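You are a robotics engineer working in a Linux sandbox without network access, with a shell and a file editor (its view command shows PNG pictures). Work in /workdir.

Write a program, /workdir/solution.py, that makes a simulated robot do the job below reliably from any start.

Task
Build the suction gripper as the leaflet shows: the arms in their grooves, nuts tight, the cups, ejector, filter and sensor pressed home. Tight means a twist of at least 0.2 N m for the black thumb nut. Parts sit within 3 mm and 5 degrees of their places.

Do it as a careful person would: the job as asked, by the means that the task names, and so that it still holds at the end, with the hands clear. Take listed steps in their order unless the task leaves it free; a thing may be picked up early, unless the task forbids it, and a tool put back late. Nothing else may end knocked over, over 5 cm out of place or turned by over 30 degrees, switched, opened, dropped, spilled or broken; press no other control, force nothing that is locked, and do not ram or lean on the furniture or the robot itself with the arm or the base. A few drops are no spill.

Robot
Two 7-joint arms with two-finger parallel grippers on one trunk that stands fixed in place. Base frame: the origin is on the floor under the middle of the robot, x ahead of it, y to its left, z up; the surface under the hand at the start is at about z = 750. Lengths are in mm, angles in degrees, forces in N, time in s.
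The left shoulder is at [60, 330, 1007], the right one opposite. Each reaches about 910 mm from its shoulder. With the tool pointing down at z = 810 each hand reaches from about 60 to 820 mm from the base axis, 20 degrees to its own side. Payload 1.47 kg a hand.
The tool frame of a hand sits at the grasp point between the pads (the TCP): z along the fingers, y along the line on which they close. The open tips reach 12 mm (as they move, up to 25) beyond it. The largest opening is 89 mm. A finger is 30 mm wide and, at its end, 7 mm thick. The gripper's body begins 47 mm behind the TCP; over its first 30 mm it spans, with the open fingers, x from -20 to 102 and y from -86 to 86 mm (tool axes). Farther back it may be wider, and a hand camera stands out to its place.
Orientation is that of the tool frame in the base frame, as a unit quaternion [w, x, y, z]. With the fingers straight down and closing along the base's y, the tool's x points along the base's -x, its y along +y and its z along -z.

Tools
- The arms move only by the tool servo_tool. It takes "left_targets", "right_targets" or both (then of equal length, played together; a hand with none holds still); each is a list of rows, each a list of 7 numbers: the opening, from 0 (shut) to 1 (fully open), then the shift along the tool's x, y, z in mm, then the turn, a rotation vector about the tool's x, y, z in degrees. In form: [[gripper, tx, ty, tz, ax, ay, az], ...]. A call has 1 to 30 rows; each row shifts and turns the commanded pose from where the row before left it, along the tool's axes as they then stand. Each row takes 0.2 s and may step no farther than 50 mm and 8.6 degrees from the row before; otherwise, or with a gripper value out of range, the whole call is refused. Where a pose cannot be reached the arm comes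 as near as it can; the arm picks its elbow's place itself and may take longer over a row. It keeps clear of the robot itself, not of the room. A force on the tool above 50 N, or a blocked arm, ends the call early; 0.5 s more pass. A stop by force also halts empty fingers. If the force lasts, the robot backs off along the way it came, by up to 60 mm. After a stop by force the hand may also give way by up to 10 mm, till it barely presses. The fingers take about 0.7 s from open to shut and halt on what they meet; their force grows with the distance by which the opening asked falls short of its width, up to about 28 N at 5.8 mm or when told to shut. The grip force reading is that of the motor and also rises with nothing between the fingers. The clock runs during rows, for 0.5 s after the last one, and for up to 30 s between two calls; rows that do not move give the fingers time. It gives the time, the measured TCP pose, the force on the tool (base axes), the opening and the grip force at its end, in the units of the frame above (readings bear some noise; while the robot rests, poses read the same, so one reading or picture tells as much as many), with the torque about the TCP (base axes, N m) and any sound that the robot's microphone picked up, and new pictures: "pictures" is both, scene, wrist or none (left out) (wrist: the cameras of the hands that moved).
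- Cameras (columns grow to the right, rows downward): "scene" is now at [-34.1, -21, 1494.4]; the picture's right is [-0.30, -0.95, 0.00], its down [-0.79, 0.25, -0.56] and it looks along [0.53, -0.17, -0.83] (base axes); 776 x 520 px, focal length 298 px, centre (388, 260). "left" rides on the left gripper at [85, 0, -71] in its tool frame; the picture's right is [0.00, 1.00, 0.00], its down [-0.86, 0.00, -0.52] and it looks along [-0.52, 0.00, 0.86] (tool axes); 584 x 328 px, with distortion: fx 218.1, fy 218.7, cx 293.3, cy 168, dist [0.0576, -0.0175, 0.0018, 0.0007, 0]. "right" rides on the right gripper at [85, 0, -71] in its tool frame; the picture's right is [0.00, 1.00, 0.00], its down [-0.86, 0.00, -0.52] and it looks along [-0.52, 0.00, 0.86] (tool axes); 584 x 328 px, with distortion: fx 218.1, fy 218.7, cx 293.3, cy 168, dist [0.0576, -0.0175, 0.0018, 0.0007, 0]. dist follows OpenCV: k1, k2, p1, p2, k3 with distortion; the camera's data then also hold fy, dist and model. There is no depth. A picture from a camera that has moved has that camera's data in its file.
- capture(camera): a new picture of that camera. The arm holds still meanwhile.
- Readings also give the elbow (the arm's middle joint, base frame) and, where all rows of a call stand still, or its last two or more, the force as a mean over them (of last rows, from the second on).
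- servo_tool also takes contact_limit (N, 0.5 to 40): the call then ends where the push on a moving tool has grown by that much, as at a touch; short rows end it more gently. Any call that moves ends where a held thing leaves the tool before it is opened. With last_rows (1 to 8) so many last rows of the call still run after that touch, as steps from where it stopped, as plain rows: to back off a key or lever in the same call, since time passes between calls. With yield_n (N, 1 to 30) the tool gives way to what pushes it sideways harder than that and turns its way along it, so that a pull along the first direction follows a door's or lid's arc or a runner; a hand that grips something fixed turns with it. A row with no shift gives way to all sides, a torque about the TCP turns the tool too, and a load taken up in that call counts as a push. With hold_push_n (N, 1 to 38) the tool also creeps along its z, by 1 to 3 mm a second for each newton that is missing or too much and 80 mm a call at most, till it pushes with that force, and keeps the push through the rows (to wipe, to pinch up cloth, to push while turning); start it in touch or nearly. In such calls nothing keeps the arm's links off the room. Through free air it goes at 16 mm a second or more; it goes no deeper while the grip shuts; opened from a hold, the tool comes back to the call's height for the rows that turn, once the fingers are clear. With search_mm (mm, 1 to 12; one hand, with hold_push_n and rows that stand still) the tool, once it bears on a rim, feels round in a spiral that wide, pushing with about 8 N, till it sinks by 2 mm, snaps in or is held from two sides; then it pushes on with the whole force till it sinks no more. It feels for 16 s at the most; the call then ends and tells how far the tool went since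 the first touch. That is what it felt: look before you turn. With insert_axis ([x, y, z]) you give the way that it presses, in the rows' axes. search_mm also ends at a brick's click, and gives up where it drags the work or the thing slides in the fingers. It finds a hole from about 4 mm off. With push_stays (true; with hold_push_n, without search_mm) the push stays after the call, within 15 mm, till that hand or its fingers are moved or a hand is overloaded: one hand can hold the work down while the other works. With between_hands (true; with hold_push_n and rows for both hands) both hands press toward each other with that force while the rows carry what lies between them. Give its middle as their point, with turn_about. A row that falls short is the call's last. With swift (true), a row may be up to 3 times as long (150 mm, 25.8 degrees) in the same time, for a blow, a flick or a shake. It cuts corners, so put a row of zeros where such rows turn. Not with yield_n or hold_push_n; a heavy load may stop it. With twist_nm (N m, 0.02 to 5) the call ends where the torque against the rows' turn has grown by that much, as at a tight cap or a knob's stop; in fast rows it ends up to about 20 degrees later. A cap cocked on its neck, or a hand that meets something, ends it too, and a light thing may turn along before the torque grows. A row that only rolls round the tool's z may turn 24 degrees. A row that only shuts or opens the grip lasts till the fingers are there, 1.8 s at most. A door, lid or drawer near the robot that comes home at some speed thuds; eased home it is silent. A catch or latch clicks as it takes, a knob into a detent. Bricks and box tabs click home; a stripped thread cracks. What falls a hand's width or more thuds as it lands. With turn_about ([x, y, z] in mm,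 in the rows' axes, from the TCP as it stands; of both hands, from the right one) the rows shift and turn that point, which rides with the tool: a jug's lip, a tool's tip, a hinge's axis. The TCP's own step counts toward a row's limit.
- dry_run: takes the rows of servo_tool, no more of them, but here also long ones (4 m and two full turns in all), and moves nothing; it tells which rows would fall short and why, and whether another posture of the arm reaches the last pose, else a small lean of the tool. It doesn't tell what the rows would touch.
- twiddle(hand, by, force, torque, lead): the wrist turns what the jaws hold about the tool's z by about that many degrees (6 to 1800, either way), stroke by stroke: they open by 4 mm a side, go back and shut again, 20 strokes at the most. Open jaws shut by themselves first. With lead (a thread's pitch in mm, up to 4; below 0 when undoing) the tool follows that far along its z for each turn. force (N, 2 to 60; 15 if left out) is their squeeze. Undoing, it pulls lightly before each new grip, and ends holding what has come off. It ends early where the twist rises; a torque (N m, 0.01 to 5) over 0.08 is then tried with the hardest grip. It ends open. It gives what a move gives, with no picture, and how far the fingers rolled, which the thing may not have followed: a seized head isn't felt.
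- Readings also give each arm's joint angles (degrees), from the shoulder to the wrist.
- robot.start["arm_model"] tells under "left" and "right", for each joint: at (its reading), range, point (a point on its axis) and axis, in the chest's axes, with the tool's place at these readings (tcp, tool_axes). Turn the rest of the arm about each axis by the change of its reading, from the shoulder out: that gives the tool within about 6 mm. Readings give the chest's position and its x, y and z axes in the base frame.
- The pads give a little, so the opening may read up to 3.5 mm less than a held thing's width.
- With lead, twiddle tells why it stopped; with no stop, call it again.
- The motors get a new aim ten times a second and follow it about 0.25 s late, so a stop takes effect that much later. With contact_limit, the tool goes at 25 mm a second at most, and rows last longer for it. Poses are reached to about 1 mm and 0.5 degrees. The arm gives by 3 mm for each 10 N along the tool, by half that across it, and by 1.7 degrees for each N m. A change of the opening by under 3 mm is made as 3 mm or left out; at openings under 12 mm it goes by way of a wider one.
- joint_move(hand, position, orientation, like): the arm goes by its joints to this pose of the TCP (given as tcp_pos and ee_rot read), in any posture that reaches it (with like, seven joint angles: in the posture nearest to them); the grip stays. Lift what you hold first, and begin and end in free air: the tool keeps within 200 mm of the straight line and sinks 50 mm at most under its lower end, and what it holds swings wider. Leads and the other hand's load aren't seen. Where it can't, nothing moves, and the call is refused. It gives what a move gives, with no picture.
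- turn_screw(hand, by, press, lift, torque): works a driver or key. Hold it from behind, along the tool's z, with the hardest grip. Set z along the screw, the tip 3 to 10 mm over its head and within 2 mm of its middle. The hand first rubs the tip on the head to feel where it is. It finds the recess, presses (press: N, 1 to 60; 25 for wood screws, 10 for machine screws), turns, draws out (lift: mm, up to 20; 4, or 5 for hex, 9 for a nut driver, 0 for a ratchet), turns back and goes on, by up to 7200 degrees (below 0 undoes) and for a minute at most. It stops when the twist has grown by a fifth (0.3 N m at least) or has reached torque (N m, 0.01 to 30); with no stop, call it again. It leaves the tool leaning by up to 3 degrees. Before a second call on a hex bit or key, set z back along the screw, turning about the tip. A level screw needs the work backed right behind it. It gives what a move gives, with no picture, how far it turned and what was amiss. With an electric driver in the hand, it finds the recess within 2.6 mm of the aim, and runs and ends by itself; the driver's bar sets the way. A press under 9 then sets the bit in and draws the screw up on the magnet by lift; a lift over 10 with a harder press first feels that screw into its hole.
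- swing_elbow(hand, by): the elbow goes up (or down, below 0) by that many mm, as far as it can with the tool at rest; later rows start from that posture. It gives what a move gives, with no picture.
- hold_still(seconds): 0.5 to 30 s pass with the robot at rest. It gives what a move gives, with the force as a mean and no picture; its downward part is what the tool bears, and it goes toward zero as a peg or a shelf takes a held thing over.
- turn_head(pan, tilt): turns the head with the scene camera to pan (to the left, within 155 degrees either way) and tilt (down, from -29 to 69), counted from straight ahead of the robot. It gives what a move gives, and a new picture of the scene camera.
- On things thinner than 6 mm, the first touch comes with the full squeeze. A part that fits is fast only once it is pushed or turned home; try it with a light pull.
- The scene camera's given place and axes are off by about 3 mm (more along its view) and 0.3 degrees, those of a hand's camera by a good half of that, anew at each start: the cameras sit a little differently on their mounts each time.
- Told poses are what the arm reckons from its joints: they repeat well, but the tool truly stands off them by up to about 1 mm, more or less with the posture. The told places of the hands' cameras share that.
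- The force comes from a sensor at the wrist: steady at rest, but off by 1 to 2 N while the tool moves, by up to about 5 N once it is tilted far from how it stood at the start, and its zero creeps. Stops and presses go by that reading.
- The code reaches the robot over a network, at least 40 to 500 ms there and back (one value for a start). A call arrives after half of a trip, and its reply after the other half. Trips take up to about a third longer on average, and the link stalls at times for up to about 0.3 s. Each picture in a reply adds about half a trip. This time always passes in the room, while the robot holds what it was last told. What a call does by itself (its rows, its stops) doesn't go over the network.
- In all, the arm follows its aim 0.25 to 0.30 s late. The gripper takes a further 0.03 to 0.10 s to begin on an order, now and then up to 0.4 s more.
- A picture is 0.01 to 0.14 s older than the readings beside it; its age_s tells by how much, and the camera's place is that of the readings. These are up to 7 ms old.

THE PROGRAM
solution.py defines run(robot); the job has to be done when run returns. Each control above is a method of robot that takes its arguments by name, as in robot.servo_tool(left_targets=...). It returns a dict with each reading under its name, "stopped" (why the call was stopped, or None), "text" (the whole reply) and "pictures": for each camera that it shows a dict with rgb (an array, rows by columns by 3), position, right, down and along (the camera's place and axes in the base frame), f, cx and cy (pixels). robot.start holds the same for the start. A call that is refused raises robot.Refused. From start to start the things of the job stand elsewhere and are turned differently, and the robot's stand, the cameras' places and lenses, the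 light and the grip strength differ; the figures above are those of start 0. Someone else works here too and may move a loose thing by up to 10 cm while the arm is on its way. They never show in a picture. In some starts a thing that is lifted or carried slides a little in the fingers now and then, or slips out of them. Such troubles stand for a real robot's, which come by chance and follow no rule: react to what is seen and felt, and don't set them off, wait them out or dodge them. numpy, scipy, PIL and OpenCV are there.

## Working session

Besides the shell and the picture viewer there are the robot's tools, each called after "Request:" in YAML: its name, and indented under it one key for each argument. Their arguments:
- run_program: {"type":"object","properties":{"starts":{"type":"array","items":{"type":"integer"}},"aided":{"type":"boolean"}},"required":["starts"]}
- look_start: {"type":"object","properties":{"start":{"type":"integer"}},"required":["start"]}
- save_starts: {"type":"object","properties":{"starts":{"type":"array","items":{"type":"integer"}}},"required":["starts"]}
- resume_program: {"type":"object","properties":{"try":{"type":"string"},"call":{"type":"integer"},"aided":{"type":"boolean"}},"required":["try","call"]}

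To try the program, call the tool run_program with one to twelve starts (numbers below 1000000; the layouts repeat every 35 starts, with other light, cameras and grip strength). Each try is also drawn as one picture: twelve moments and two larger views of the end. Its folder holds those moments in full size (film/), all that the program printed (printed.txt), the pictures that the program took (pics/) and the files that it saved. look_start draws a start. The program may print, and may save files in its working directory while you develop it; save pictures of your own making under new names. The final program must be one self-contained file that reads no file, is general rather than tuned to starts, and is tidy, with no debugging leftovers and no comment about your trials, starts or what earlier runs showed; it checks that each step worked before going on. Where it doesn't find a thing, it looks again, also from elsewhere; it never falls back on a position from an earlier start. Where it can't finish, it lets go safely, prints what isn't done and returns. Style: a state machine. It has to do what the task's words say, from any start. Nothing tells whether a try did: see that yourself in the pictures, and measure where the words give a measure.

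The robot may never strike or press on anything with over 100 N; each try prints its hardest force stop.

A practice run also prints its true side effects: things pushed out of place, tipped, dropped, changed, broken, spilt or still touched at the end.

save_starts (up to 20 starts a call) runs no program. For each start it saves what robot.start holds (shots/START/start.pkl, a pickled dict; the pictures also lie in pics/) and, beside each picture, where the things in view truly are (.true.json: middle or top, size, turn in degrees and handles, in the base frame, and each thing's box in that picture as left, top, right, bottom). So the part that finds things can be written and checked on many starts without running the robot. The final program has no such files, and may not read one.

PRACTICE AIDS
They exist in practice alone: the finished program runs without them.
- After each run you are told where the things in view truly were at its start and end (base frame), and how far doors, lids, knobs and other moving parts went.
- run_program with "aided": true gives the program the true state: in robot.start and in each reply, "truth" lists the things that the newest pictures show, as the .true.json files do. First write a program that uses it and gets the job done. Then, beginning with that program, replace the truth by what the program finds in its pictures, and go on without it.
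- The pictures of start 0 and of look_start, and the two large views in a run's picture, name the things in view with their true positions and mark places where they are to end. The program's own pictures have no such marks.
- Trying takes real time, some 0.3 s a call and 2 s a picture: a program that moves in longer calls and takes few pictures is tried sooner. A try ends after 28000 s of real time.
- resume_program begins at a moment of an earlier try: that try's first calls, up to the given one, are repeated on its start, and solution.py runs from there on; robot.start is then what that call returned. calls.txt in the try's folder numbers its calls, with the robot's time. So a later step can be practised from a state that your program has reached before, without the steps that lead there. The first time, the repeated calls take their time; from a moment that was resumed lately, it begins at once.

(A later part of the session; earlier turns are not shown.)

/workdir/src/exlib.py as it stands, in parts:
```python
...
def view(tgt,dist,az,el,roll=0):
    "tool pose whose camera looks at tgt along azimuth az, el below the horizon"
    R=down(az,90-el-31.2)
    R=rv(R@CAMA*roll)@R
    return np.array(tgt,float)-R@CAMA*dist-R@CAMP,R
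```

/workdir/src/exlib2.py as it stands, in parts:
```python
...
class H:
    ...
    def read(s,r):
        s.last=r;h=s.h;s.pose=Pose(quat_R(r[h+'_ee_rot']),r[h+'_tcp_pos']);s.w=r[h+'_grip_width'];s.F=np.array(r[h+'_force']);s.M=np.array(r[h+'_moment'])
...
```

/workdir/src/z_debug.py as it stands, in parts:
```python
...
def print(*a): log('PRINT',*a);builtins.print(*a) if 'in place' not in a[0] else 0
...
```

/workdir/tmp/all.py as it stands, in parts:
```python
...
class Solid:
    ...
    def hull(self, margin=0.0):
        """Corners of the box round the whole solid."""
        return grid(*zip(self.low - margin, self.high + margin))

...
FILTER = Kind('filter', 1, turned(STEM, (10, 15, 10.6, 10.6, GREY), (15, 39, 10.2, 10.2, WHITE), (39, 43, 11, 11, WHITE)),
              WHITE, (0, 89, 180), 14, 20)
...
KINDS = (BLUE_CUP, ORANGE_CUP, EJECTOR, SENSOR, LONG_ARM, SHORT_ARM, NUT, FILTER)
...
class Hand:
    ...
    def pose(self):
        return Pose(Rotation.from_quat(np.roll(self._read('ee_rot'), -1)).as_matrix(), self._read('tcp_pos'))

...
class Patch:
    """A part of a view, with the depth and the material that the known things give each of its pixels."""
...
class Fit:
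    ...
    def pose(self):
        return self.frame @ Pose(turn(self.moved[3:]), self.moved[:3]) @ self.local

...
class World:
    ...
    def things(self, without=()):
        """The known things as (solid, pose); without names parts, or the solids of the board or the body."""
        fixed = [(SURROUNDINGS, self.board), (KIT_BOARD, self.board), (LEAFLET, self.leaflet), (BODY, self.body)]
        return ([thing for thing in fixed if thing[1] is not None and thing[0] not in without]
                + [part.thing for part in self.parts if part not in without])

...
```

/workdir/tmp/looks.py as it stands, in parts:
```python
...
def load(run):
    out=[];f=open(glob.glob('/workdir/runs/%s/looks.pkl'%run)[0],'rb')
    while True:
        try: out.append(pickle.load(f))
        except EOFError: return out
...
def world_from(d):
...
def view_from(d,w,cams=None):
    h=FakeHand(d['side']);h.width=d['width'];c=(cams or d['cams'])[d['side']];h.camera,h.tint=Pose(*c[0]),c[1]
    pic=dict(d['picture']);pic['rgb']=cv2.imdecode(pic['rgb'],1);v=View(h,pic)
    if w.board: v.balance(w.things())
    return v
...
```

```bash
cd /workdir && cat src/d_vision.py && cat src/z_debug.py && cat src/colours.txt && cat tmp/lg.sh
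```

```text
# ---------------------------------------------------------------- pictures

# How each material looks under balanced light, once lit and once shaded: share, then mean and spread of
# log brightness, log red/green and log blue/green, and how the last two change with the first. In hundredths.
COLOURS = np.array([
#COLOURS
]).reshape(-1, 2, 9) / 100
DARK = 10.0
EDGE_WORTH = 5.0
VARIED = (OTHER, STEEL, PAPER, CLOTH)


def colour_features(rgb):
    red, green, blue = np.moveaxis(np.log(rgb + np.float32(DARK)), -1, 0)
    return (red + green + blue) / 3, red - green, blue - green


def usual_rgb(material):
    bright, red, blue = np.moveaxis(COLOURS[material, 0, 1:4], -1, 0)
    return np.exp((bright - (red + blue) / 3)[..., None] + np.stack([red, 0 * red, blue], -1)) - DARK


def likeness(material, features):
    """Log density of the pixels' colours for a material."""
    best = np.full(features[0].shape, -np.inf, np.float32)
    for row in COLOURS[material].astype(np.float32):
        (share,), mean, spread, slope = np.split(row, (1, 4, 7))
        bright = features[0] - mean[0]
        off = (bright / spread[0]) ** 2
        for i in (1, 2):
            off += ((features[i] - mean[i] - slope[i - 1] * bright) / spread[i]) ** 2
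        best = np.maximum(best, np.log(share / spread.prod()) - 2.76 - 5.5 * np.log1p(off / 8))
    return best


@functools.lru_cache(maxsize=None)
def straightening(lens, distortion, focal, size):
    fx, fy, cx, cy = lens
    return cv2.initUndistortRectifyMap(
        np.array([[fx, 0, cx], [0, fy, cy], [0, 0, 1]]), np.array(distortion), None,
        np.array([[focal, 0, cx], [0, focal, cy], [0, 0, 1]]), size, cv2.CV_32FC1)


@functools.lru_cache(maxsize=4)
def smoothed(view):
    return cv2.GaussianBlur(view.rgb.astype(np.float32), (0, 0), 0.6)


def crisp(rgb):
    """The picture with each pixel of a blurred edge given the colour of the edge's nearer side."""
    image = cv2.GaussianBlur(rgb.astype(np.float32), (0, 0), 0.6)
    across_x, across_y = cv2.Sobel(image, -1, 1, 0), cv2.Sobel(image, -1, 0, 1)
    way = np.arctan2(2 * dot(across_x, across_y), dot(across_x, across_x) - dot(across_y, across_y)) / 2
    pixels = np.moveaxis(np.indices(way.shape, np.float32)[::-1], 0, -1)
    one, other = (cv2.remap(image, pixels + reach * np.dstack([np.cos(way), np.sin(way)]), None, cv2.INTER_LINEAR,
                            borderMode=cv2.BORDER_REPLICATE) - image for reach in (1.5, -1.5))
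    nearer = np.where((norm(one) < norm(other))[..., None], one, other)
    return np.round(image + nearer * (dot(one, other) < 0)[..., None]).astype(np.uint8)


class View:
    """A hand camera's picture, freed of its distortion."""

    def __init__(self, hand, picture):
        left, _, right = np.linalg.svd(np.stack([picture['right'], picture['down'], picture['along']], 1))
        self.hand, self.width = hand, hand.width
        self.tool = Pose(left @ right, picture['position']) @ CAMERA_MOUNT.inverse()
        self.focal, self.centre = 1.05 * picture['f'], vec(picture['cx'], picture['cy']) - 0.5
        self.size = np.array(picture['rgb'].shape[1::-1])
        lens = (picture['f'], picture.get('fy', picture['f']), *self.centre)
        maps = straightening(lens, tuple(picture.get('dist', np.zeros(5))), self.focal, tuple(self.size.tolist()))
        self.rgb = cv2.remap(np.ascontiguousarray(picture['rgb']), *maps, cv2.INTER_CUBIC,
                             borderMode=cv2.BORDER_REPLICATE)
        self.crisp, self.gain = crisp(self.rgb), np.ones(3, np.float32)

    @property
    def camera(self):
        return self.tool @ self.hand.camera

    @property
    def smooth(self):
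        return smoothed(self)

    def project(self, points):
        """Pixels and depths of points."""
        camera = self.camera
        local = (points - camera.pos) @ camera.rot
        return self.focal * local[..., :2] / np.maximum(local[..., 2:], 5) + self.centre, local[..., 2]

    def rays(self, pixels):
        """The way from the camera through each pixel, for each mm of depth."""
        rot = self.camera.rot
        return (pixels - self.centre) / self.focal @ rot[:, :2].T + rot[:, 2]

    def frames(self, pixels, border=0):
        return ((pixels >= border) & (pixels <= self.size - 1 - border)).all(-1)

    def sample(self, image, pixels, how=cv2.INTER_LINEAR):
        return cv2.remap(image, pixels.astype(np.float32), None, how)

    def balance(self, things):
        """Sets the colour gains that give the table and the board their usual colours."""
        patch = Patch(self, things, step=6)
        ratio = np.log(usual_rgb(patch.material) / np.maximum(self.rgb[patch.window], 5))
        level, board, plain = ratio.mean(-1), patch.material == BOARD, np.isin(patch.material, (TABLE, BOARD))
        if board.sum() > 300:
            self.hand.tint = np.median((ratio - level[..., None])[board], 0)
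        if plain.sum() > 100:
            self.gain = np.exp(np.percentile(level[plain], 40) + self.hand.tint).astype(np.float32)


class Patch:
    """A part of a view, with the depth and the material that the known things give each of its pixels."""

    def __init__(self, view, things, around=None, step=1, jaws_hide=True):
        self.view, self.step = view, step
        self.low, high = np.zeros(2, int), view.size
        if around is not None:
            pixels, _ = view.project(around)
            self.low = np.clip(pixels.min(0), 0, view.size - 1).astype(int)
            high = np.clip(pixels.max(0) + 1, self.low + 1, view.size).astype(int)
        self.window = np.s_[self.low[1]:high[1]:step, self.low[0]:high[0]:step]
        self.pixels = np.stack(np.meshgrid(*[np.arange(a, b, step) for a, b in zip(self.low, high)]), -1)
        self.eye, self.rays = view.camera.pos, view.rays(self.pixels).astype(np.float32)
        self.depth = np.full(self.pixels.shape[:2], np.inf, np.float32)
        self.material = np.full(self.depth.shape, OTHER, np.uint8)
        for solid, pose in things + [(jaws(round(view.width)), view.tool)] * jaws_hide:
            self.paint(solid, pose)

    def paint(self, solid, pose):
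        pixels, depths = self.view.project(pose(solid.corners))
        cells = (pixels - self.low) / self.step
        cut = (depths.min(1) < 5)[:, None]
        size = self.depth.shape[::-1]
        lows = np.clip(np.where(cut, 0, cells.min(1)), 0, size).astype(int)
        highs = np.clip(np.where(cut, size, cells.max(1) + 1), 0, size).astype(int)
        for piece in np.flatnonzero((highs > lows).all(1) & (depths.max(1) > 5)):
            box = np.s_[lows[piece, 1]:highs[piece, 1], lows[piece, 0]:highs[piece, 0]]
            depth = solid.cast(pose, self.eye, self.rays[box].reshape(-1, 3), [piece])[0].reshape(self.depth[box].shape)
            self.material[box][depth < self.depth[box]] = solid.material[piece]
            self.depth[box] = np.minimum(depth, self.depth[box])

    def look_up(self, image, pixels):
        cells = np.clip(np.round((pixels - self.low) / self.step).astype(int), 0, np.array(image.shape[1::-1]) - 1)
        return image[cells[..., 1], cells[..., 0]]

    def features(self):
        return colour_features(self.view.crisp[self.window] * self.view.gain)

    def likeness(self):
        return np.array([likeness(material, self.features) for material in range(len(COLOURS))])

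    def nearest(self):
        """The least depth of the known things round each pixel."""
        return cv2.erode(np.minimum(self.depth, 1e4), np.ones((3, 3), np.uint8))

    def expected(self):
        """How well the known things in and next to each pixel, or else anything unknown, account for its colour."""
        best = self.likeness.max(0) - 3
        reach = np.ones((5, 5) if self.step == 1 else (3, 3), np.uint8)
        for material in np.unique(self.material):
            near = cv2.dilate((self.material == material).view(np.uint8), reach) > 0
            np.maximum(best, self.likeness[material], out=best, where=near)
        return best

    def evidence(self, material):
        """How much better this material accounts for each pixel than the known things do."""
        return np.maximum(self.likeness[material] - self.expected, -3)


class Witness:
    """Tells how well a solid at given poses accounts for what a view shows round some place."""

    def __init__(self, view, things, solid, around, budget):
        pixels, _ = view.project(around)
        outline = cv2.convexHull(np.clip(pixels, -view.size, 2 * view.size).astype(np.float32))
        step = int(np.clip(np.sqrt(cv2.contourArea(outline) / budget) + 0.5, 1, 6))
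        patch = Patch(view, things, around, step)
        inside = np.zeros(patch.depth.shape, np.uint8)
        cv2.fillConvexPoly(inside, np.round((outline - patch.low) / step).astype(np.int32), 1)
        inside = inside > 0
        self.solid, self.eye, self.area = solid, patch.eye, step * step
        self.rays, self.nearest = patch.rays[inside], patch.nearest[inside] + 12
        self.evidence = np.repeat([patch.evidence(material)[inside] for material in solid.material], 3, 0)
        number = np.where(inside, np.cumsum(inside).reshape(inside.shape) - 1, -1)
        pairs = np.c_[np.r_[number[1:].ravel(), number[:, 1:].ravel()], np.r_[number[:-1].ravel(), number[:, :-1].ravel()]]
        self.one, self.other = pairs[pairs.min(1) >= 0].T
        shade = np.log(view.smooth[patch.window][inside] + 2 * DARK)
        contrast = norm(shade[self.one] - shade[self.other])
        self.edges = (EDGE_WORTH / step * (contrast / (contrast + 0.06 * step ** 0.5) - 0.55)).astype(np.float32)

    def judge(self, poses):
        """The evidence of colours and edges summed over the pixels that the solid would show in, and the
        number of pixels that it would cover."""
        depth, faces = self.solid.cast(poses, self.eye, self.rays)
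        covered, seen = np.isfinite(depth), depth < self.nearest
        colours = (self.evidence[faces, np.arange(len(self.rays))] * seen).sum(-1)
        faces = (faces + 1) * seen
        edges = (faces[..., self.one] != faces[..., self.other]) @ self.edges
        return (colours + edges) * self.area, covered.sum(-1) * self.area


def trace_edges(patch, solid, pose, reach):
    """Looks for the solid's edges up to reach pixels from where they should show. For each edge point that
    should show it gives the point, how its pixel moves across the edge with it, the offset found and a weight."""
    view, camera = patch.view, patch.view.camera
    points, tangents = solid.edges(pose.inverse()(camera.pos))
    points, tangents = pose(points), tangents @ pose.rot.T
    pixels, depths = view.project(points)
    keep = view.frames(pixels, 4) & (depths > 20)
    points, tangents, pixels, depths = points[keep], tangents[keep], pixels[keep], depths[keep]
    normals = unit(view.project(points + 0.1 * tangents)[0] - pixels)[:, ::-1] * (1, -1)
    probes = pixels + vec(0, 0.7, -0.7)[:, None, None] * normals
    own, faces = solid.cast(pose, camera.pos, view.rays(probes.reshape(-1, 2)))
    own, material = own.reshape(3, -1), solid.material[faces.reshape(3, -1) // 3]
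    material = np.where(np.isfinite(own), material, patch.look_up(patch.material, probes))
    own = np.minimum(own, 1e4)
    hidden = patch.look_up(patch.nearest, pixels + vec(0, 1.5, -1.5)[:, None, None] * normals).min(0) < depths - 5
    keep = ~hidden & (own[0] > depths - 2.3) & ((material[1] != material[2]) | (abs(own[1] - own[2]) > 4))
    if not keep.any():
        return np.zeros((0, 3)), np.zeros((0, 3)), np.zeros(0), np.zeros(0)
    points, pixels, depths, normals, sides = points[keep], pixels[keep], depths[keep], normals[keep], material[1:, keep]

    steps = np.arange(-reach - 0.5, reach + 0.6, 0.5)
    profile = view.sample(view.smooth, pixels[:, None] + steps[:, None] * normals[:, None], cv2.INTER_CUBIC) * view.gain
    change, steps = profile[:, 2:] - profile[:, :-2], steps[1:-1]
    contrast = usual_rgb(sides[0]) - usual_rgb(sides[1])
    foreseen = (norm(contrast) > 70) & ~np.isin(sides, VARIED).any(0)
    strength = np.where(foreseen[:, None], dot(change, unit(contrast)[:, None]), norm(change))
    peak = np.clip((strength * np.exp(-0.5 * (steps / reach) ** 2)).argmax(1), 1, len(steps) - 2)
    before, top, after = (strength[np.arange(len(peak)), peak + k] for k in (-1, 0, 1))
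    offsets = steps[peak] + 0.5 * np.clip(0.5 * (before - after) / np.minimum(before - 2 * top + after, -1e-6), -1, 1)
    weights = np.minimum(top / 30, 1) * ((top >= np.maximum(before, after) - 1) & (top > 7))
    slope = np.c_[view.focal * normals, -dot(pixels - view.centre, normals)] / depths[:, None]
    return points, slope @ camera.rot.T, offsets, weights


class Fit:
    """A rigid group of (solid, place) whose pose is to be fitted to the edges in some patches. spread is the
    doubt about it, three shifts and three turns along the axes of frame. A carried group rides with the tool."""

    def __init__(self, members, pose, spread, patches=(), frame=None, carried=False):
        self.members, self.patches, self.carried = members, patches, carried
        self.frame = pose if frame is None else frame
        self.local = self.frame.inverse() @ pose
        self.spread, self.moved = np.array(spread, float), np.zeros(6)
        self.support = 0.0

    @property
    def pose(self):
        return self.frame @ Pose(turn(self.moved[3:]), self.moved[:3]) @ self.local

    def lever(self, points, slopes, base):
        frame = base @ self.frame
        return np.c_[slopes @ frame.rot, np.radians(np.cross(points - frame(self.moved[:3]), slopes) @ frame.rot)]

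    def solved(self, reaches=(4, 3, 2, 2)):
        fit_edges([self], reaches)
        return self


def fit_edges(fits, reaches, cameras=None):
    """Moves the fits, and those of the hands' cameras if given, till the edges meet those in the pictures."""
    cameras = cameras or {}
    every = [*fits, *cameras.values()]
    columns = {fit: np.s_[6 * i:6 * i + 6] for i, fit in enumerate(every)}
    stiffness = np.concatenate([fit.spread for fit in every]) ** -2
    for reach in reaches:
        normal, pull = np.diag(stiffness), -stiffness * np.concatenate([fit.moved for fit in every])
        for fit in fits:
            found = [np.zeros(0, bool)]
            for patch, (solid, place) in itertools.product(fit.patches, fit.members):
                view = patch.view
                base = view.tool if fit.carried else Pose()
                points, slopes, offsets, weights = trace_edges(patch, solid, base @ fit.pose @ place, reach)
                found.append((weights > 0) & (abs(offsets) < 1))
                lever = np.zeros((len(points), len(pull)))
                lever[:, columns[fit]] = fit.lever(points, slopes, base)
                if view.hand in cameras:
                    lever[:, columns[cameras[view.hand]]] = -cameras[view.hand].lever(points, slopes, view.tool)
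                weights = 2 * weights / (1 + (offsets / (0.2 * reach)) ** 2) / (1 + len(points) / 400)
                normal += lever.T @ (lever * weights[:, None])
                pull += lever.T @ (weights * offsets)
            found = np.concatenate(found)
            fit.support = found.sum() / max(len(found), 20)
        step = np.linalg.solve(normal, pull)
        for fit in every:
            fit.moved += step[columns[fit]]
        for hand, fit in cameras.items():
            hand.camera = fit.pose


# ======== debugging wrapper (not part of the final program)
import os,pickle,time,builtins,traceback
np.set_printoptions(precision=1,suppress=True,linewidth=200)
OPT=eval(open('/workdir/tmp/opt.txt').read())
_log=open('log.txt','w');_looks=open('looks.pkl','wb');_t0=time.time();JOB=None;NCALL=[0];NLOOK=[0];TRUTH=[None]
def log(*a): builtins.print(*a,file=_log,flush=True)
def print(*a): log('PRINT',*a);builtins.print(*a) if 'in place' not in a[0] else 0
KIND_OF={'long silver arm':LONG_ARM,'short black arm':SHORT_ARM,'black thumb nut':NUT,'blue bellows cup':BLUE_CUP,'orange flat cup':ORANGE_CUP,'red ejector':EJECTOR,'white filter':FILTER,'green vacuum sensor':SENSOR}
_call=Link.call
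def _logged(self,name,**k):
    NCALL[0]+=1;t=self.reply['time_s']
    if name=='twiddle' and OPT.get('notwiddle'): NCALL[0]-=1;return dict(stopped='torque')
    r=_call(self,name,**k)
    if name=='capture': TRUTH[0]=r.get('truth');_logged.pic=r['pictures'][k['camera']];return r
    side=k.get('hand') or ('left' if 'left_targets' in k else 'right');rows=k.get(side+'_targets')
    txt=[l for l in r['text'].split('\n') if not any(l.startswith(p) for p in('left','right','time_s','chest','head','truth','stopped:'))]
    txt=' | '.join(txt).replace('the force on the tool changed by as much as was asked; the commanded pose now lies on the row\'s line, as far along as the tool got','TOUCH').replace('; the commanded pose is now the measured one','')[:200]
    log('  #%d'%NCALL[0],name[:5],side[0],'' if rows is None else 'n%d d%s'%(len(rows),JOB.hands[side].aim.rot@np.sum(rows,0)[1:4]),'T%.1f'%(r['time_s']-t),'p',np.array(r[side+'_tcp_pos']),'F',np.array(r[side+'_force']),'w',r[side+'_grip_width'],txt)
    return r
Link.call=_logged
def _p(p): return None if p is None else (np.array(p.rot),np.array(p.pos))
def _state(j):
    w=j.world;sl=w.slots+w.sockets
    return dict(board=_p(w.board),body=_p(w.body),leaflet=_p(w.leaflet),parts=[(KINDS.index(p.kind),_p(p.pose),sl.index(p.slot) if p.slot else None) for p in w.parts],
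      flags=[(s.fast,s.done) for s in sl],part=w.parts.index(j.part) if j.part in w.parts else None,held=_p(j.held),side=j.hand.side,width=j.hand.width,cams={s:(_p(h.camera),h.tint) for s,h in j.hands.items()},
      slot=sl.index(j.slot) if j.slot else None,stop=sl.index(j.stop.slot) if j.stop and j.stop.slot else None,state=j.now,call=NCALL[0],truth=TRUTH[0])
_look=Job.look
def _look2(self):
    v=_look(self);d=_state(self);pic=dict(_logged.pic);pic['rgb']=cv2.imencode('.png',np.ascontiguousarray(pic['rgb']))[1];d['picture']=pic
    pickle.dump(d,_looks);_looks.flush();log('  #%d look %d'%(NCALL[0],NLOOK[0]));NLOOK[0]+=1;return v
Job.look=_look2
def vs_truth(part,pose=None):
    pose=pose or part.pose;m=pose(part.kind.solid.middle);T=[t for t in TRUTH[0] or [] if KIND_OF.get(t['name']) is part.kind and 'centre' in t]
    s='est %s tilt %.1f yaw %.1f'%(m,angle(pose.axis,Z),guess_of(part.kind,pose)[3])
    if T: t=min(T,key=lambda t:norm(m-t['centre']));s+=' | true err %s tilt %s yaw %s'%(m-t['centre'],t['tilt'],t['yaw'])
    return s
def _wrap(cls,name,after):
    f=getattr(cls,name)
    def g(self,*a,**k):
        t=time.process_time();r=f(self,*a,**k);s=after(self,r,*a,**k)
        if s: log('     ',name,s,'(%.1fs)'%(time.process_time()-t))
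        return r
    setattr(cls,name,g)
def _hold(h): return 'none' if not h else '%s c%.1f lean %.0f alpha %.0f roll %.0f open %.0f at %s'%(h.side,h.cost,angle(h.tool.axis,-Z),angle(h.grip.axis,-Z),90-angle(h.tool.rot[:,1],Z),h.opening,h.tool.pos)
_wrap(World,'trace',lambda w,r,part,*a,**k:'%s q%.1f %s'%(part.kind.name,r[1],vs_truth(part,r[0])))
_wrap(World,'refresh',lambda w,r,part,v:'%s %s %s'%(part.kind.name,r,vs_truth(part)))
_wrap(World,'follow_body',lambda w,r,v:'%s %s yaw %.2f'%(r,w.body.pos,bearing(w.body.rot[:,0])))
_wrap(World,'follow_arm',lambda w,r,s,v:'%s %.1f'%(s.place.pos-s.seat.pos,bearing(s.place.rot[:,0])))
_wrap(World,'detect',lambda w,r,*a:'missing %s'%[(k.name,w.missing(k)) for k in KINDS if w.missing(k)])
_wrap(World,'misfit',lambda w,r,s:'%s %s %.1f'%(s.name,*r) if JOB.now!='fasten' else '')
_wrap(Route,'pick',lambda s,r:'%s %s -> %s stages %d: %s'%(s.part.kind.name,s.part.middle,s.slot and s.slot.name,s.stages,_hold(r)))
_wrap(Route,'place',lambda s,r,*a:'none' if not r else '%s tilt %.0f %s'%(r[0].slot and r[0].slot.name,angle(r[0].pose.axis,Z),_hold(r[1])))
_wrap(Job,'line_up',lambda s,r,*a:'off %.2f'%r)
def _named(name):
    f=getattr(Job,name)
    def g(self):
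        self.now=name;log('%s  t=%.0f real=%.0f cpu=%.0f call=%d'%(name.upper(),self.link.reply['time_s'],time.time()-_t0,time.process_time(),NCALL[0]))
        if name=='choose': pickle.dump(_state(self),open('state_%d.pkl'%NCALL[0],'wb'))
        if name=='choose' and OPT.get('until') and self.world.slots[OPT['until']-1].done: return self.finish
        r=f(self)
        if name=='verify' and OPT.get('notwiddle') and self.slot.kind is NUT and self.slot.fast: self.slot.done=True
        return r
    setattr(Job,name,g)
for _n in 'survey search choose approach grasp carry set_down lay_down mount verify fasten inspect recover finish'.split(): _named(_n)
def _restore(j,d):
    w=j.world;sl=w.slots+w.sockets;w.board,w.body,w.leaflet=[Pose(*d[k]) for k in('board','body','leaflet')];w.lay_out()
    for k,p,s in d['parts']: w.parts.append(Part(KINDS[k],Pose(*p)));w.put(w.parts[-1],Pose(*p),None if s is None else sl[s])
    for s,f in zip(sl,d['flags']): s.fast,s.done=f
    for s,h in j.hands.items(): h.camera,h.tint=Pose(*d['cams'][s][0]),d['cams'][s][1]
    j.hand=j.hands[d['side']];j.count['tours']=1
def run(robot):
    global JOB
    JOB=Job(robot);JOB.now='start'
    if OPT.get('resume'):
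        _restore(JOB,pickle.load(open(OPT['resume'],'rb')));Job.survey=Job.choose
        for h in JOB.hands.values(): h.opening=h.width
    try: JOB.run()
    except Exception: log(traceback.format_exc());builtins.print(traceback.format_exc()[-600:])
    log('END t=%.0f real=%.0f cpu=%.0f'%(JOB.link.reply['time_s'],time.time()-_t0,time.process_time()))
    50, 490, 0, 0, 80, 15, 15, 0, 0, 50, 490, 0, 0, 80, 15, 15, 0, 0,  # other
    88, 501, -24, 18, 13, 4, 2, 16, -11, 12, 458, -23, 19, 33, 4, 3, -1, 2,  # table
    88, 525, 4, -11, 12, 1, 1, 0, 0, 12, 477, 4, -11, 33, 2, 2, 1, -1,  # board
    81, 531, 0, -1, 29, 2, 2, 6, -2, 17, 498, 1, -8, 15, 2, 2, 0, 4,  # silver
    67, 508, -1, -1, 29, 2, 2, 7, -3, 27, 486, 2, -10, 18, 3, 5, 0, 5,  # steel
    74, 480, 14, -52, 33, 3, 11, -8, 29, 23, 443, 1, -39, 15, 7, 11, 42, -36,  # brass
    67, 439, -3, 3, 33, 2, 3, 5, -6, 31, 378, 0, -4, 24, 3, 4, 3, -4,  # black
    63, 462, -6, 7, 19, 2, 2, 6, -6, 36, 407, -6, 4, 26, 3, 4, 7, -9,  # plate
    33, 490, -26, 23, 26, 6, 4, 4, -4, 66, 467, -39, 30, 26, 4, 2, -5, 0,  # block
    64, 480, -47, 54, 14, 4, 2, 33, -26, 34, 436, -39, 53, 28, 6, 4, 13, -8,  # blue
    81, 494, 55, -76, 12, 4, 6, -43, 96, 17, 431, 62, -74, 23, 4, 11, -2, -7,  # orange
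    76, 480, 86, -6, 17, 6, 2, -57, 5, 21, 439, 84, -9, 20, 16, 4, 23, 4,  # red
    71, 474, -69, -43, 19, 7, 4, 43, 18, 28, 432, -62, -36, 30, 16, 9, 43, 14,  # green
    73, 551, 3, -4, 10, 2, 2, -8, 5, 27, 521, 2, -7, 15, 2, 3, 2, 4,  # white
    54, 520, 10, -77, 12, 3, 13, -18, 146, 46, 490, 10, -72, 21, 2, 12, -4, 23,  # yellow
    68, 402, -1, 0, 17, 2, 3, 2, -3, 31, 358, -5, 4, 38, 4, 4, -7, 7,  # finger
    81, 543, 2, -5, 13, 2, 1, 4, 0, 15, 458, -2, 0, 30, 4, 5, 7, -9,  # paper
    80, 538, 0, 0, 25, 2, 2, 4, -2, 20, 445, -1, 0, 40, 3, 4, 0, 0,  # cloth
    70, 350, 0, 0, 30, 4, 5, 0, 0, 30, 380, 10, -30, 40, 10, 25, 0, 0,  # hole
    51, 474, -3, 2, 12, 2, 2, 1, -1, 48, 422, -1, -2, 27, 2, 3, 1, 0,  # grey
#!/bin/bash
# lg.sh run from to : compact log
sed -n "$2,$3p" /workdir/runs/$1/log.txt | grep -v "follow_body True\|detect missing \[\]" | sed -e 's/  */ /g; s/\[ /[/g; s/ ([0-9.]*s)//; s/ real=[0-9]* cpu=[0-9]*//; s/stopped in row \([0-9]*\) ([a-z]* hand): /@\1 /; s/servo //' | cut -c1-${4:-210}
```

```bash
cd /workdir; ls runs | tr '\n' ' '; cat tmp/plan.py
```

```text
002_start1 004_start8 005_start8 006_start0 006_start1 006_start11 006_start23 007_start26 008_start26 008_start61 009_start131 009_start166 009_start201 009_start26 009_start61 009_start96 010_start122 010_start17 010_start52 010_start87 011_start350 011_start361 011_start363 011_start366 011_start373 011_start382 012_start22 012_start26 013_start0 013_start14 013_start26 013_start4 013_start5 013_start6 013_start8 013_start9 # offline planning on the 35 layouts with truth
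exec(open('tmp/off.py').read())
def world_of(s,rng):
    W=World();W.board=W.body=Pose(pos=(*BODIES[s],758));W.leaflet=W.board.shifted(vec(185,0,-8))@LEAFLET_LEAN;W.lay_out()
    for t in TRUTH0[s]:
        if t['name'] not in KIND_OF: continue
        k=KIND_OF[t['name']];c=t['centre']
        if k.is_arm: g=(*c,t['yaw']+90,0,t['tilt']*rng.choice((-1,1))) if t['tilt']>16 else (*c,t['yaw']+90,0,0)
        else: g=(*c,t['yaw']+90*rng.integers(4),t['tilt'],0)
        p=tumbled(k,np.array(g,float));gap=W.floor.gaps(p(k.solid.skin(2))).min()
        W.parts.append(Part(k,p.shifted(max(0,-gap)*Z)))
    return W
def say(h,kind):
    g=h.grip;return '%s lean%2.0f a%3.0f op%2.0f c%4.1f'%(h.side[0],angle(h.tool.axis,-Z),angle(g.axis,-Z),h.opening,h.cost)
if __name__=='__main__':
  t0=time.time()
  for k in KINDS: print(k.name,len(carrying_grips(k).tools),end='; ')
  print([len(p) for p in gripper_points(40)],time.time()-t0)
  for s in eval(sys.argv[1]):
    rng=np.random.default_rng(s+int(sys.argv[2]) if len(sys.argv)>2 else s);W=world_of(s,rng);print('layout',s,BODIES[s])
    for slot in W.slots[:int(os.environ.get("UPTO",15))]:
        if not W.loose(slot.kind): continue
        t0=time.time();out=['%-28s'%slot.name];worst=0
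        for hop in range(6):
            for part,goal in errands(W,slot):
                R=Route(W,part,goal,None);h=R.pick()
                if h: break
                out.append('(none %s)'%part.middle.round())
            if not h: out.append('NO PICK');worst=99;W.put(W.loose(slot.kind)[0],W.seat(slot),slot);break
            worst=max(worst,h.cost+(0 if goal else 50))
            r=R.place(h.side,h.grip)
            if not r: out.append('NO PLACE');worst=99;W.put(W.loose(slot.kind)[0],W.seat(slot),slot);break
            stop,p=r;out.append(('' if goal else 'ASIDE '+part.kind.name)+' %s t%d '%(part.middle.round().astype(int),angle(part.pose.axis,Z))+say(h,part.kind)+' -> %s %2.0f'%('slot' if stop.slot is slot else 'sock' if stop.slot else 'rest%d'%angle(stop.pose.axis,Z),angle(p.tool.axis,-Z)))
            W.put(part,stop.rest,stop.slot)
            if stop.slot is slot: break
        part=slot.part;room=Room(W,[part])
        if slot.kind is NUT or slot.kind in FITTINGS:
            h=best_hold((turning_grips() if slot.kind is NUT else pressing_grips(slot.kind)).holds(room,part.pose,1))
            out.append('F '+('%s%.0f'%(h.side[0],angle(h.tool.axis,-Z)) if h else 'NONE'));worst=max(worst,(h.cost*2 if h else 99))
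        if worst>float(os.environ.get('MINC',0)): print('  ',' |'.join(out),'%.0fs'%(time.time()-t0),flush=True)
```

```bash
cd /workdir && cat tmp/looks.py; cat tmp/show.py; grep -h "trace filter\|trace sensor\|trace ejector" runs/01[23]_*/log.txt | cut -c1-150 | head -30; grep -c . runs/013_*/log.txt
```

```text
# exec after off.py: load(run) -> list of dicts; build(d) -> (W, view, part, held)
def load(run):
    out=[];f=open(glob.glob('/workdir/runs/%s/looks.pkl'%run)[0],'rb')
    while True:
        try: out.append(pickle.load(f))
        except EOFError: return out
_laid={}
def world_from(d):
    w=World();sl=w.slots+w.sockets;w.board,w.body,w.leaflet=[d[k] and Pose(*d[k]) for k in('board','body','leaflet')]
    if w.leaflet:
        key=tuple(w.leaflet.pos)
        if key not in _laid: w.lay_out();_laid.clear();_laid[key]=(w.floor,w.bench,w.firm_bench)
        w.floor,w.bench,w.firm_bench=_laid[key]
    for k,p,s in d['parts']: w.parts.append(Part(KINDS[k],Pose(*p)));w.put(w.parts[-1],Pose(*p),None if s is None else sl[s])
    for s,f in zip(sl,d['flags']): s.fast,s.done=f
    return w
def view_from(d,w,cams=None):
    h=FakeHand(d['side']);h.width=d['width'];c=(cams or d['cams'])[d['side']];h.camera,h.tint=Pose(*c[0]),c[1]
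    pic=dict(d['picture']);pic['rgb']=cv2.imdecode(pic['rgb'],1);v=View(h,pic)
    if w.board: v.balance(w.things())
    return v
def show(run,numbers,zoom=3,size=45,plain=True,cols=4,out='/workdir/tmp/o.png',at=None):
    L=load(run);ims=[]
    for n in numbers:
        d=L[n];w=world_from(d);v=view_from(d,w)
        c=vec(*at) if at is not None else w.parts[d['part']].middle if d['part'] is not None else None
        around=None if c is None or not size else c+grid(*[(-size,size)]*3)
        if plain: ims.append(overlay(v,[],zoom,around))
        ims.append(overlay(v,w.things([SURROUNDINGS]),zoom,around));cv2.putText(ims[-1],'%d %s'%(n,d['state']),(3,14),0,.5,(0,255,0))
    cv2.imwrite(out,tile(ims,cols))
exec(open('/workdir/tmp/off.py').read());exec(open('/workdir/tmp/looks.py').read())
eval('show(%s)'%sys.argv[1])
      trace ejector q2.2 est [ 656.5 -238.8  821.8] tilt 90.3 yaw 157.8 | true err [ 0.5  0.2 -0.2] tilt 90 yaw -112.0 (0.0s)
      trace ejector q2.5 est [ 409.6 -339.8  786.3] tilt 90.2 yaw 150.2 | true err [-0.4  0.2 -0.7] tilt 90 yaw -111.0 (0.0s)
      trace ejector q2.4 est [ 655.9 -238.6  821.8] tilt 90.6 yaw 158.4 | true err [-0.1  0.4 -0.2] tilt 90 yaw -99.0 (0.0s)
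      trace ejector q2.6 est [ 410.  -340.2  785.9] tilt 90.2 yaw 150.0 | true err [-0.   0.8 -0.1] tilt 89 yaw -93.0 (0.1s)
      trace filter q-0.9 est [ 534.8 -118.5  842.7] tilt 85.7 yaw -176.8 | true err [13.8  0.5 17.7] tilt 90 yaw 92.0 (0.1s)
      trace filter q-0.2 est [ 467.4 -144.8 1009.6] tilt 89.9 yaw -175.9 | true err [ 1.4 -0.8  0.6] tilt 90 yaw 92.0 (0.0s)
      trace filter q2.0 est [ 552.1 -331.1  819.5] tilt 0.4 yaw -176.7 | true err [ 1.1 -0.1  0.5] tilt 1 yaw -110.0 (0.1s)
      trace filter q2.3 est [ 550.4 -332.   803.3] tilt 0.4 yaw 168.3 | true err [0.4 0.  0.3] tilt 1 yaw -110.0 (0.1s)
      trace filter q2.3 est [ 550.8 -332.1  795.6] tilt 0.2 yaw 30.3 | true err [ 0.8 -0.1  0.6] tilt 1 yaw -110.0 (0.0s)
      trace sensor q2.4 est [ 529.2 -246.1  824.8] tilt 90.9 yaw 148.4 | true err [ 2.2 -1.1  0.8] tilt 90 yaw 59.0 (0.0s)
      trace sensor q2.4 est [ 529.3 -246.4  879.3] tilt 91.2 yaw 148.3 | true err [ 1.3 -1.4  1.3] tilt 90 yaw 59.0 (0.0s)
      trace sensor q2.3 est [ 551.3 -382.5  815.2] tilt 0.5 yaw -88.0 | true err [ 0.3 -0.5 -0.8] tilt 1 yaw -99.0 (0.0s)
      trace sensor q2.3 est [ 550.6 -382.5  799.9] tilt 0.7 yaw 56.8 | true err [ 0.6 -0.5 -0.1] tilt 1 yaw -98.0 (0.0s)
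      trace sensor q2.3 est [ 549.9 -381.8  791.4] tilt 0.7 yaw -149.9 | true err [-0.1 -0.8 -0.6] tilt 1 yaw -98.0 (0.0s)
      trace ejector q2.7 est [ 752.  -311.2  822.4] tilt 89.7 yaw 9.1 | true err [-0.  -1.2  0.4] tilt 90 yaw 97.0 (0.0s)
      trace ejector q2.7 est [ 390.3 -211.   786.4] tilt 88.9 yaw 30.0 | true err [ 0.3 -1.  -0.6] tilt 90 yaw 117.0 (0.0s)
runs/013_start0/log.txt:417
runs/013_start14/log.txt:388
runs/013_start26/log.txt:821
runs/013_start4/log.txt:373
runs/013_start5/log.txt:749
runs/013_start6/log.txt:1699
runs/013_start8/log.txt:721
runs/013_start9/log.txt:713
```

```bash
cd /workdir && grep -n -B3 "trace filter" runs/01[23]_*/log.txt | grep "look" | cut -c1-100; cat tmp/off.py | head -40; cat > tmp/t2.py <<'E'
exec(open('/workdir/tmp/off.py').read());exec(open('/workdir/tmp/looks.py').read())
for run in sorted(glob.glob('runs/01[23]_*')):
    run=run[5:]
    for n,d in enumerate(load(run)):
        if d['held'] is None or d['part'] is None: continue
        k=KINDS[d['parts'][d['part']][0]]
        if k is not FILTER: continue
        w=world_from(d);v=view_from(d,w);p=w.parts[d['part']]
        pa=Patch(v,w.things(),p.pose(k.solid.hull(5)))
        m=cv2.erode((pa.material==WHITE).view(np.uint8),np.ones((5,5),np.uint8))>0
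        print(run,n,m.sum(),[np.percentile(f[m]*100,(10,50,90)).round() for f in pa.features],v.gain)
E
python tmp/t2.py
```

```text
runs/013_start26/log.txt-612-  #355 look 106
runs/013_start26/log.txt-621-  #360 look 107
runs/013_start26/log.txt-626-  #362 look 108
runs/013_start26/log.txt-630-  #364 look 109
runs/013_start26/log.txt-634-  #366 look 110
# offline helpers: exec(open('tmp/off.py').read())
import sys,pickle,glob,time,os
sys.path.insert(0,'/workdir/tmp');import build
exec(compile(build.source(build.ALL),'/workdir/tmp/all.py','exec'));open('/workdir/tmp/all.py','w').write(build.source(build.ALL))
np.set_printoptions(precision=2,suppress=True,linewidth=180)
BODIES=pickle.load(open('/workdir/tmp/bodies.pkl','rb'));TRUTH0=pickle.load(open('/workdir/tmp/truth0.pkl','rb'))
NAMES='OTHER TABLE BOARD SILVER STEEL BRASS BLACK PLATE BLOCK BLUE ORANGE RED GREEN WHITE YELLOW FINGER PAPER CLOTH HOLE GREY'.split()
KIND_OF={'long silver arm':LONG_ARM,'short black arm':SHORT_ARM,'black thumb nut':NUT,'blue bellows cup':BLUE_CUP,'orange flat cup':ORANGE_CUP,'red ejector':EJECTOR,'white filter':FILTER,'green vacuum sensor':SENSOR}
class FakeHand:
    def __init__(s,side): s.side=side;s.camera=CAMERA_MOUNT;s.width=88.8;s.tint=np.zeros(3)
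def load_shots(f):
    H={h:FakeHand(h) for h in SHOULDER};out=[]
    for s in pickle.load(open(f,'rb')):
        h=H[s['side']];h.width=s['width'];v=View(h,s['picture']);v.tag=s['tag'];v.truth=s['truth'];out.append(v)
    return int(f.split('start')[1].split('/')[0].split('_')[0]),H,out
def tile(ims,cols):
    H=max(i.shape[0] for i in ims);W=max(i.shape[1] for i in ims)
    ims=[cv2.copyMakeBorder(i,0,H-i.shape[0],0,W-i.shape[1],cv2.BORDER_CONSTANT) for i in ims]
    while len(ims)%cols: ims.append(np.zeros_like(ims[0]))
    return np.vstack([np.hstack(ims[i:i+cols]) for i in range(0,len(ims),cols)])
def overlay(v,things,zoom=1,around=None,col=(0,0,255)):
    im=cv2.resize(np.ascontiguousarray(v.rgb[...,::-1]),None,fx=zoom,fy=zoom,interpolation=cv2.INTER_CUBIC);P=Patch(v,things)
    for s,p in things:
        pts,_=s.edges(p.inverse()(v.camera.pos));uv,d=v.project(p(pts));ok=v.frames(uv)&(d>5)
        ok&=cv2.dilate(np.minimum(P.depth,1e4),np.ones((2,2)))[np.clip(uv[:,1].round().astype(int),0,327),np.clip(uv[:,0].round().astype(int),0,583)]>d-2
        for a in uv[ok]: cv2.circle(im,tuple(np.round(((a+.5)*zoom-.5)*4).astype(int)),2,col,-1,cv2.LINE_AA,2)
    if around is not None:
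        uv,_=v.project(around);lo=np.clip(uv.min(0),0,v.size-2).astype(int)*zoom;hi=np.clip(uv.max(0),2,v.size).astype(int)*zoom;im=im[lo[1]:hi[1],lo[0]:hi[0]]
    return im
def load_world(f,which='gt'):
    s,H,V=load_shots(f);d=pickle.load(open(f.replace('shots',which),'rb'));W=World()
    W.board,W.body,W.leaflet=Pose(*d['board']),Pose(*d['body']),Pose(*d['leaflet'])
    for h in H: H[h].camera=Pose(*d['cams'][h])
    W.parts=[Part(KINDS[k],Pose(r,p)) for k,r,p in d['parts']]
    W.lay_out()
    for v in V: v.balance(W.things())
    return s,H,V,W
013_start26 106 1575 [array([503., 516., 521.]), array([-2., -1., -0.]), array([-2., -1.,  0.])] [1.   1.03 1.01]
013_start26 107 1575 [array([500., 510., 515.]), array([-2., -1.,  0.]), array([-3., -2., -2.])] [1.05 1.07 1.05]
013_start26 108 1575 [array([549., 550., 550.]), array([-1., -1.,  0.]), array([-2., -2., -1.])] [0.92 0.94 0.92]
013_start26 109 1604 [array([549., 550., 551.]), array([-1., -0.,  0.]), array([-2., -1., -1.])] [0.95 0.98 0.95]
013_start26 110 1608 [array([549., 550., 551.]), array([-0., -0.,  0.]), array([-2., -1., -1.])] [0.99 1.01 0.99]
```

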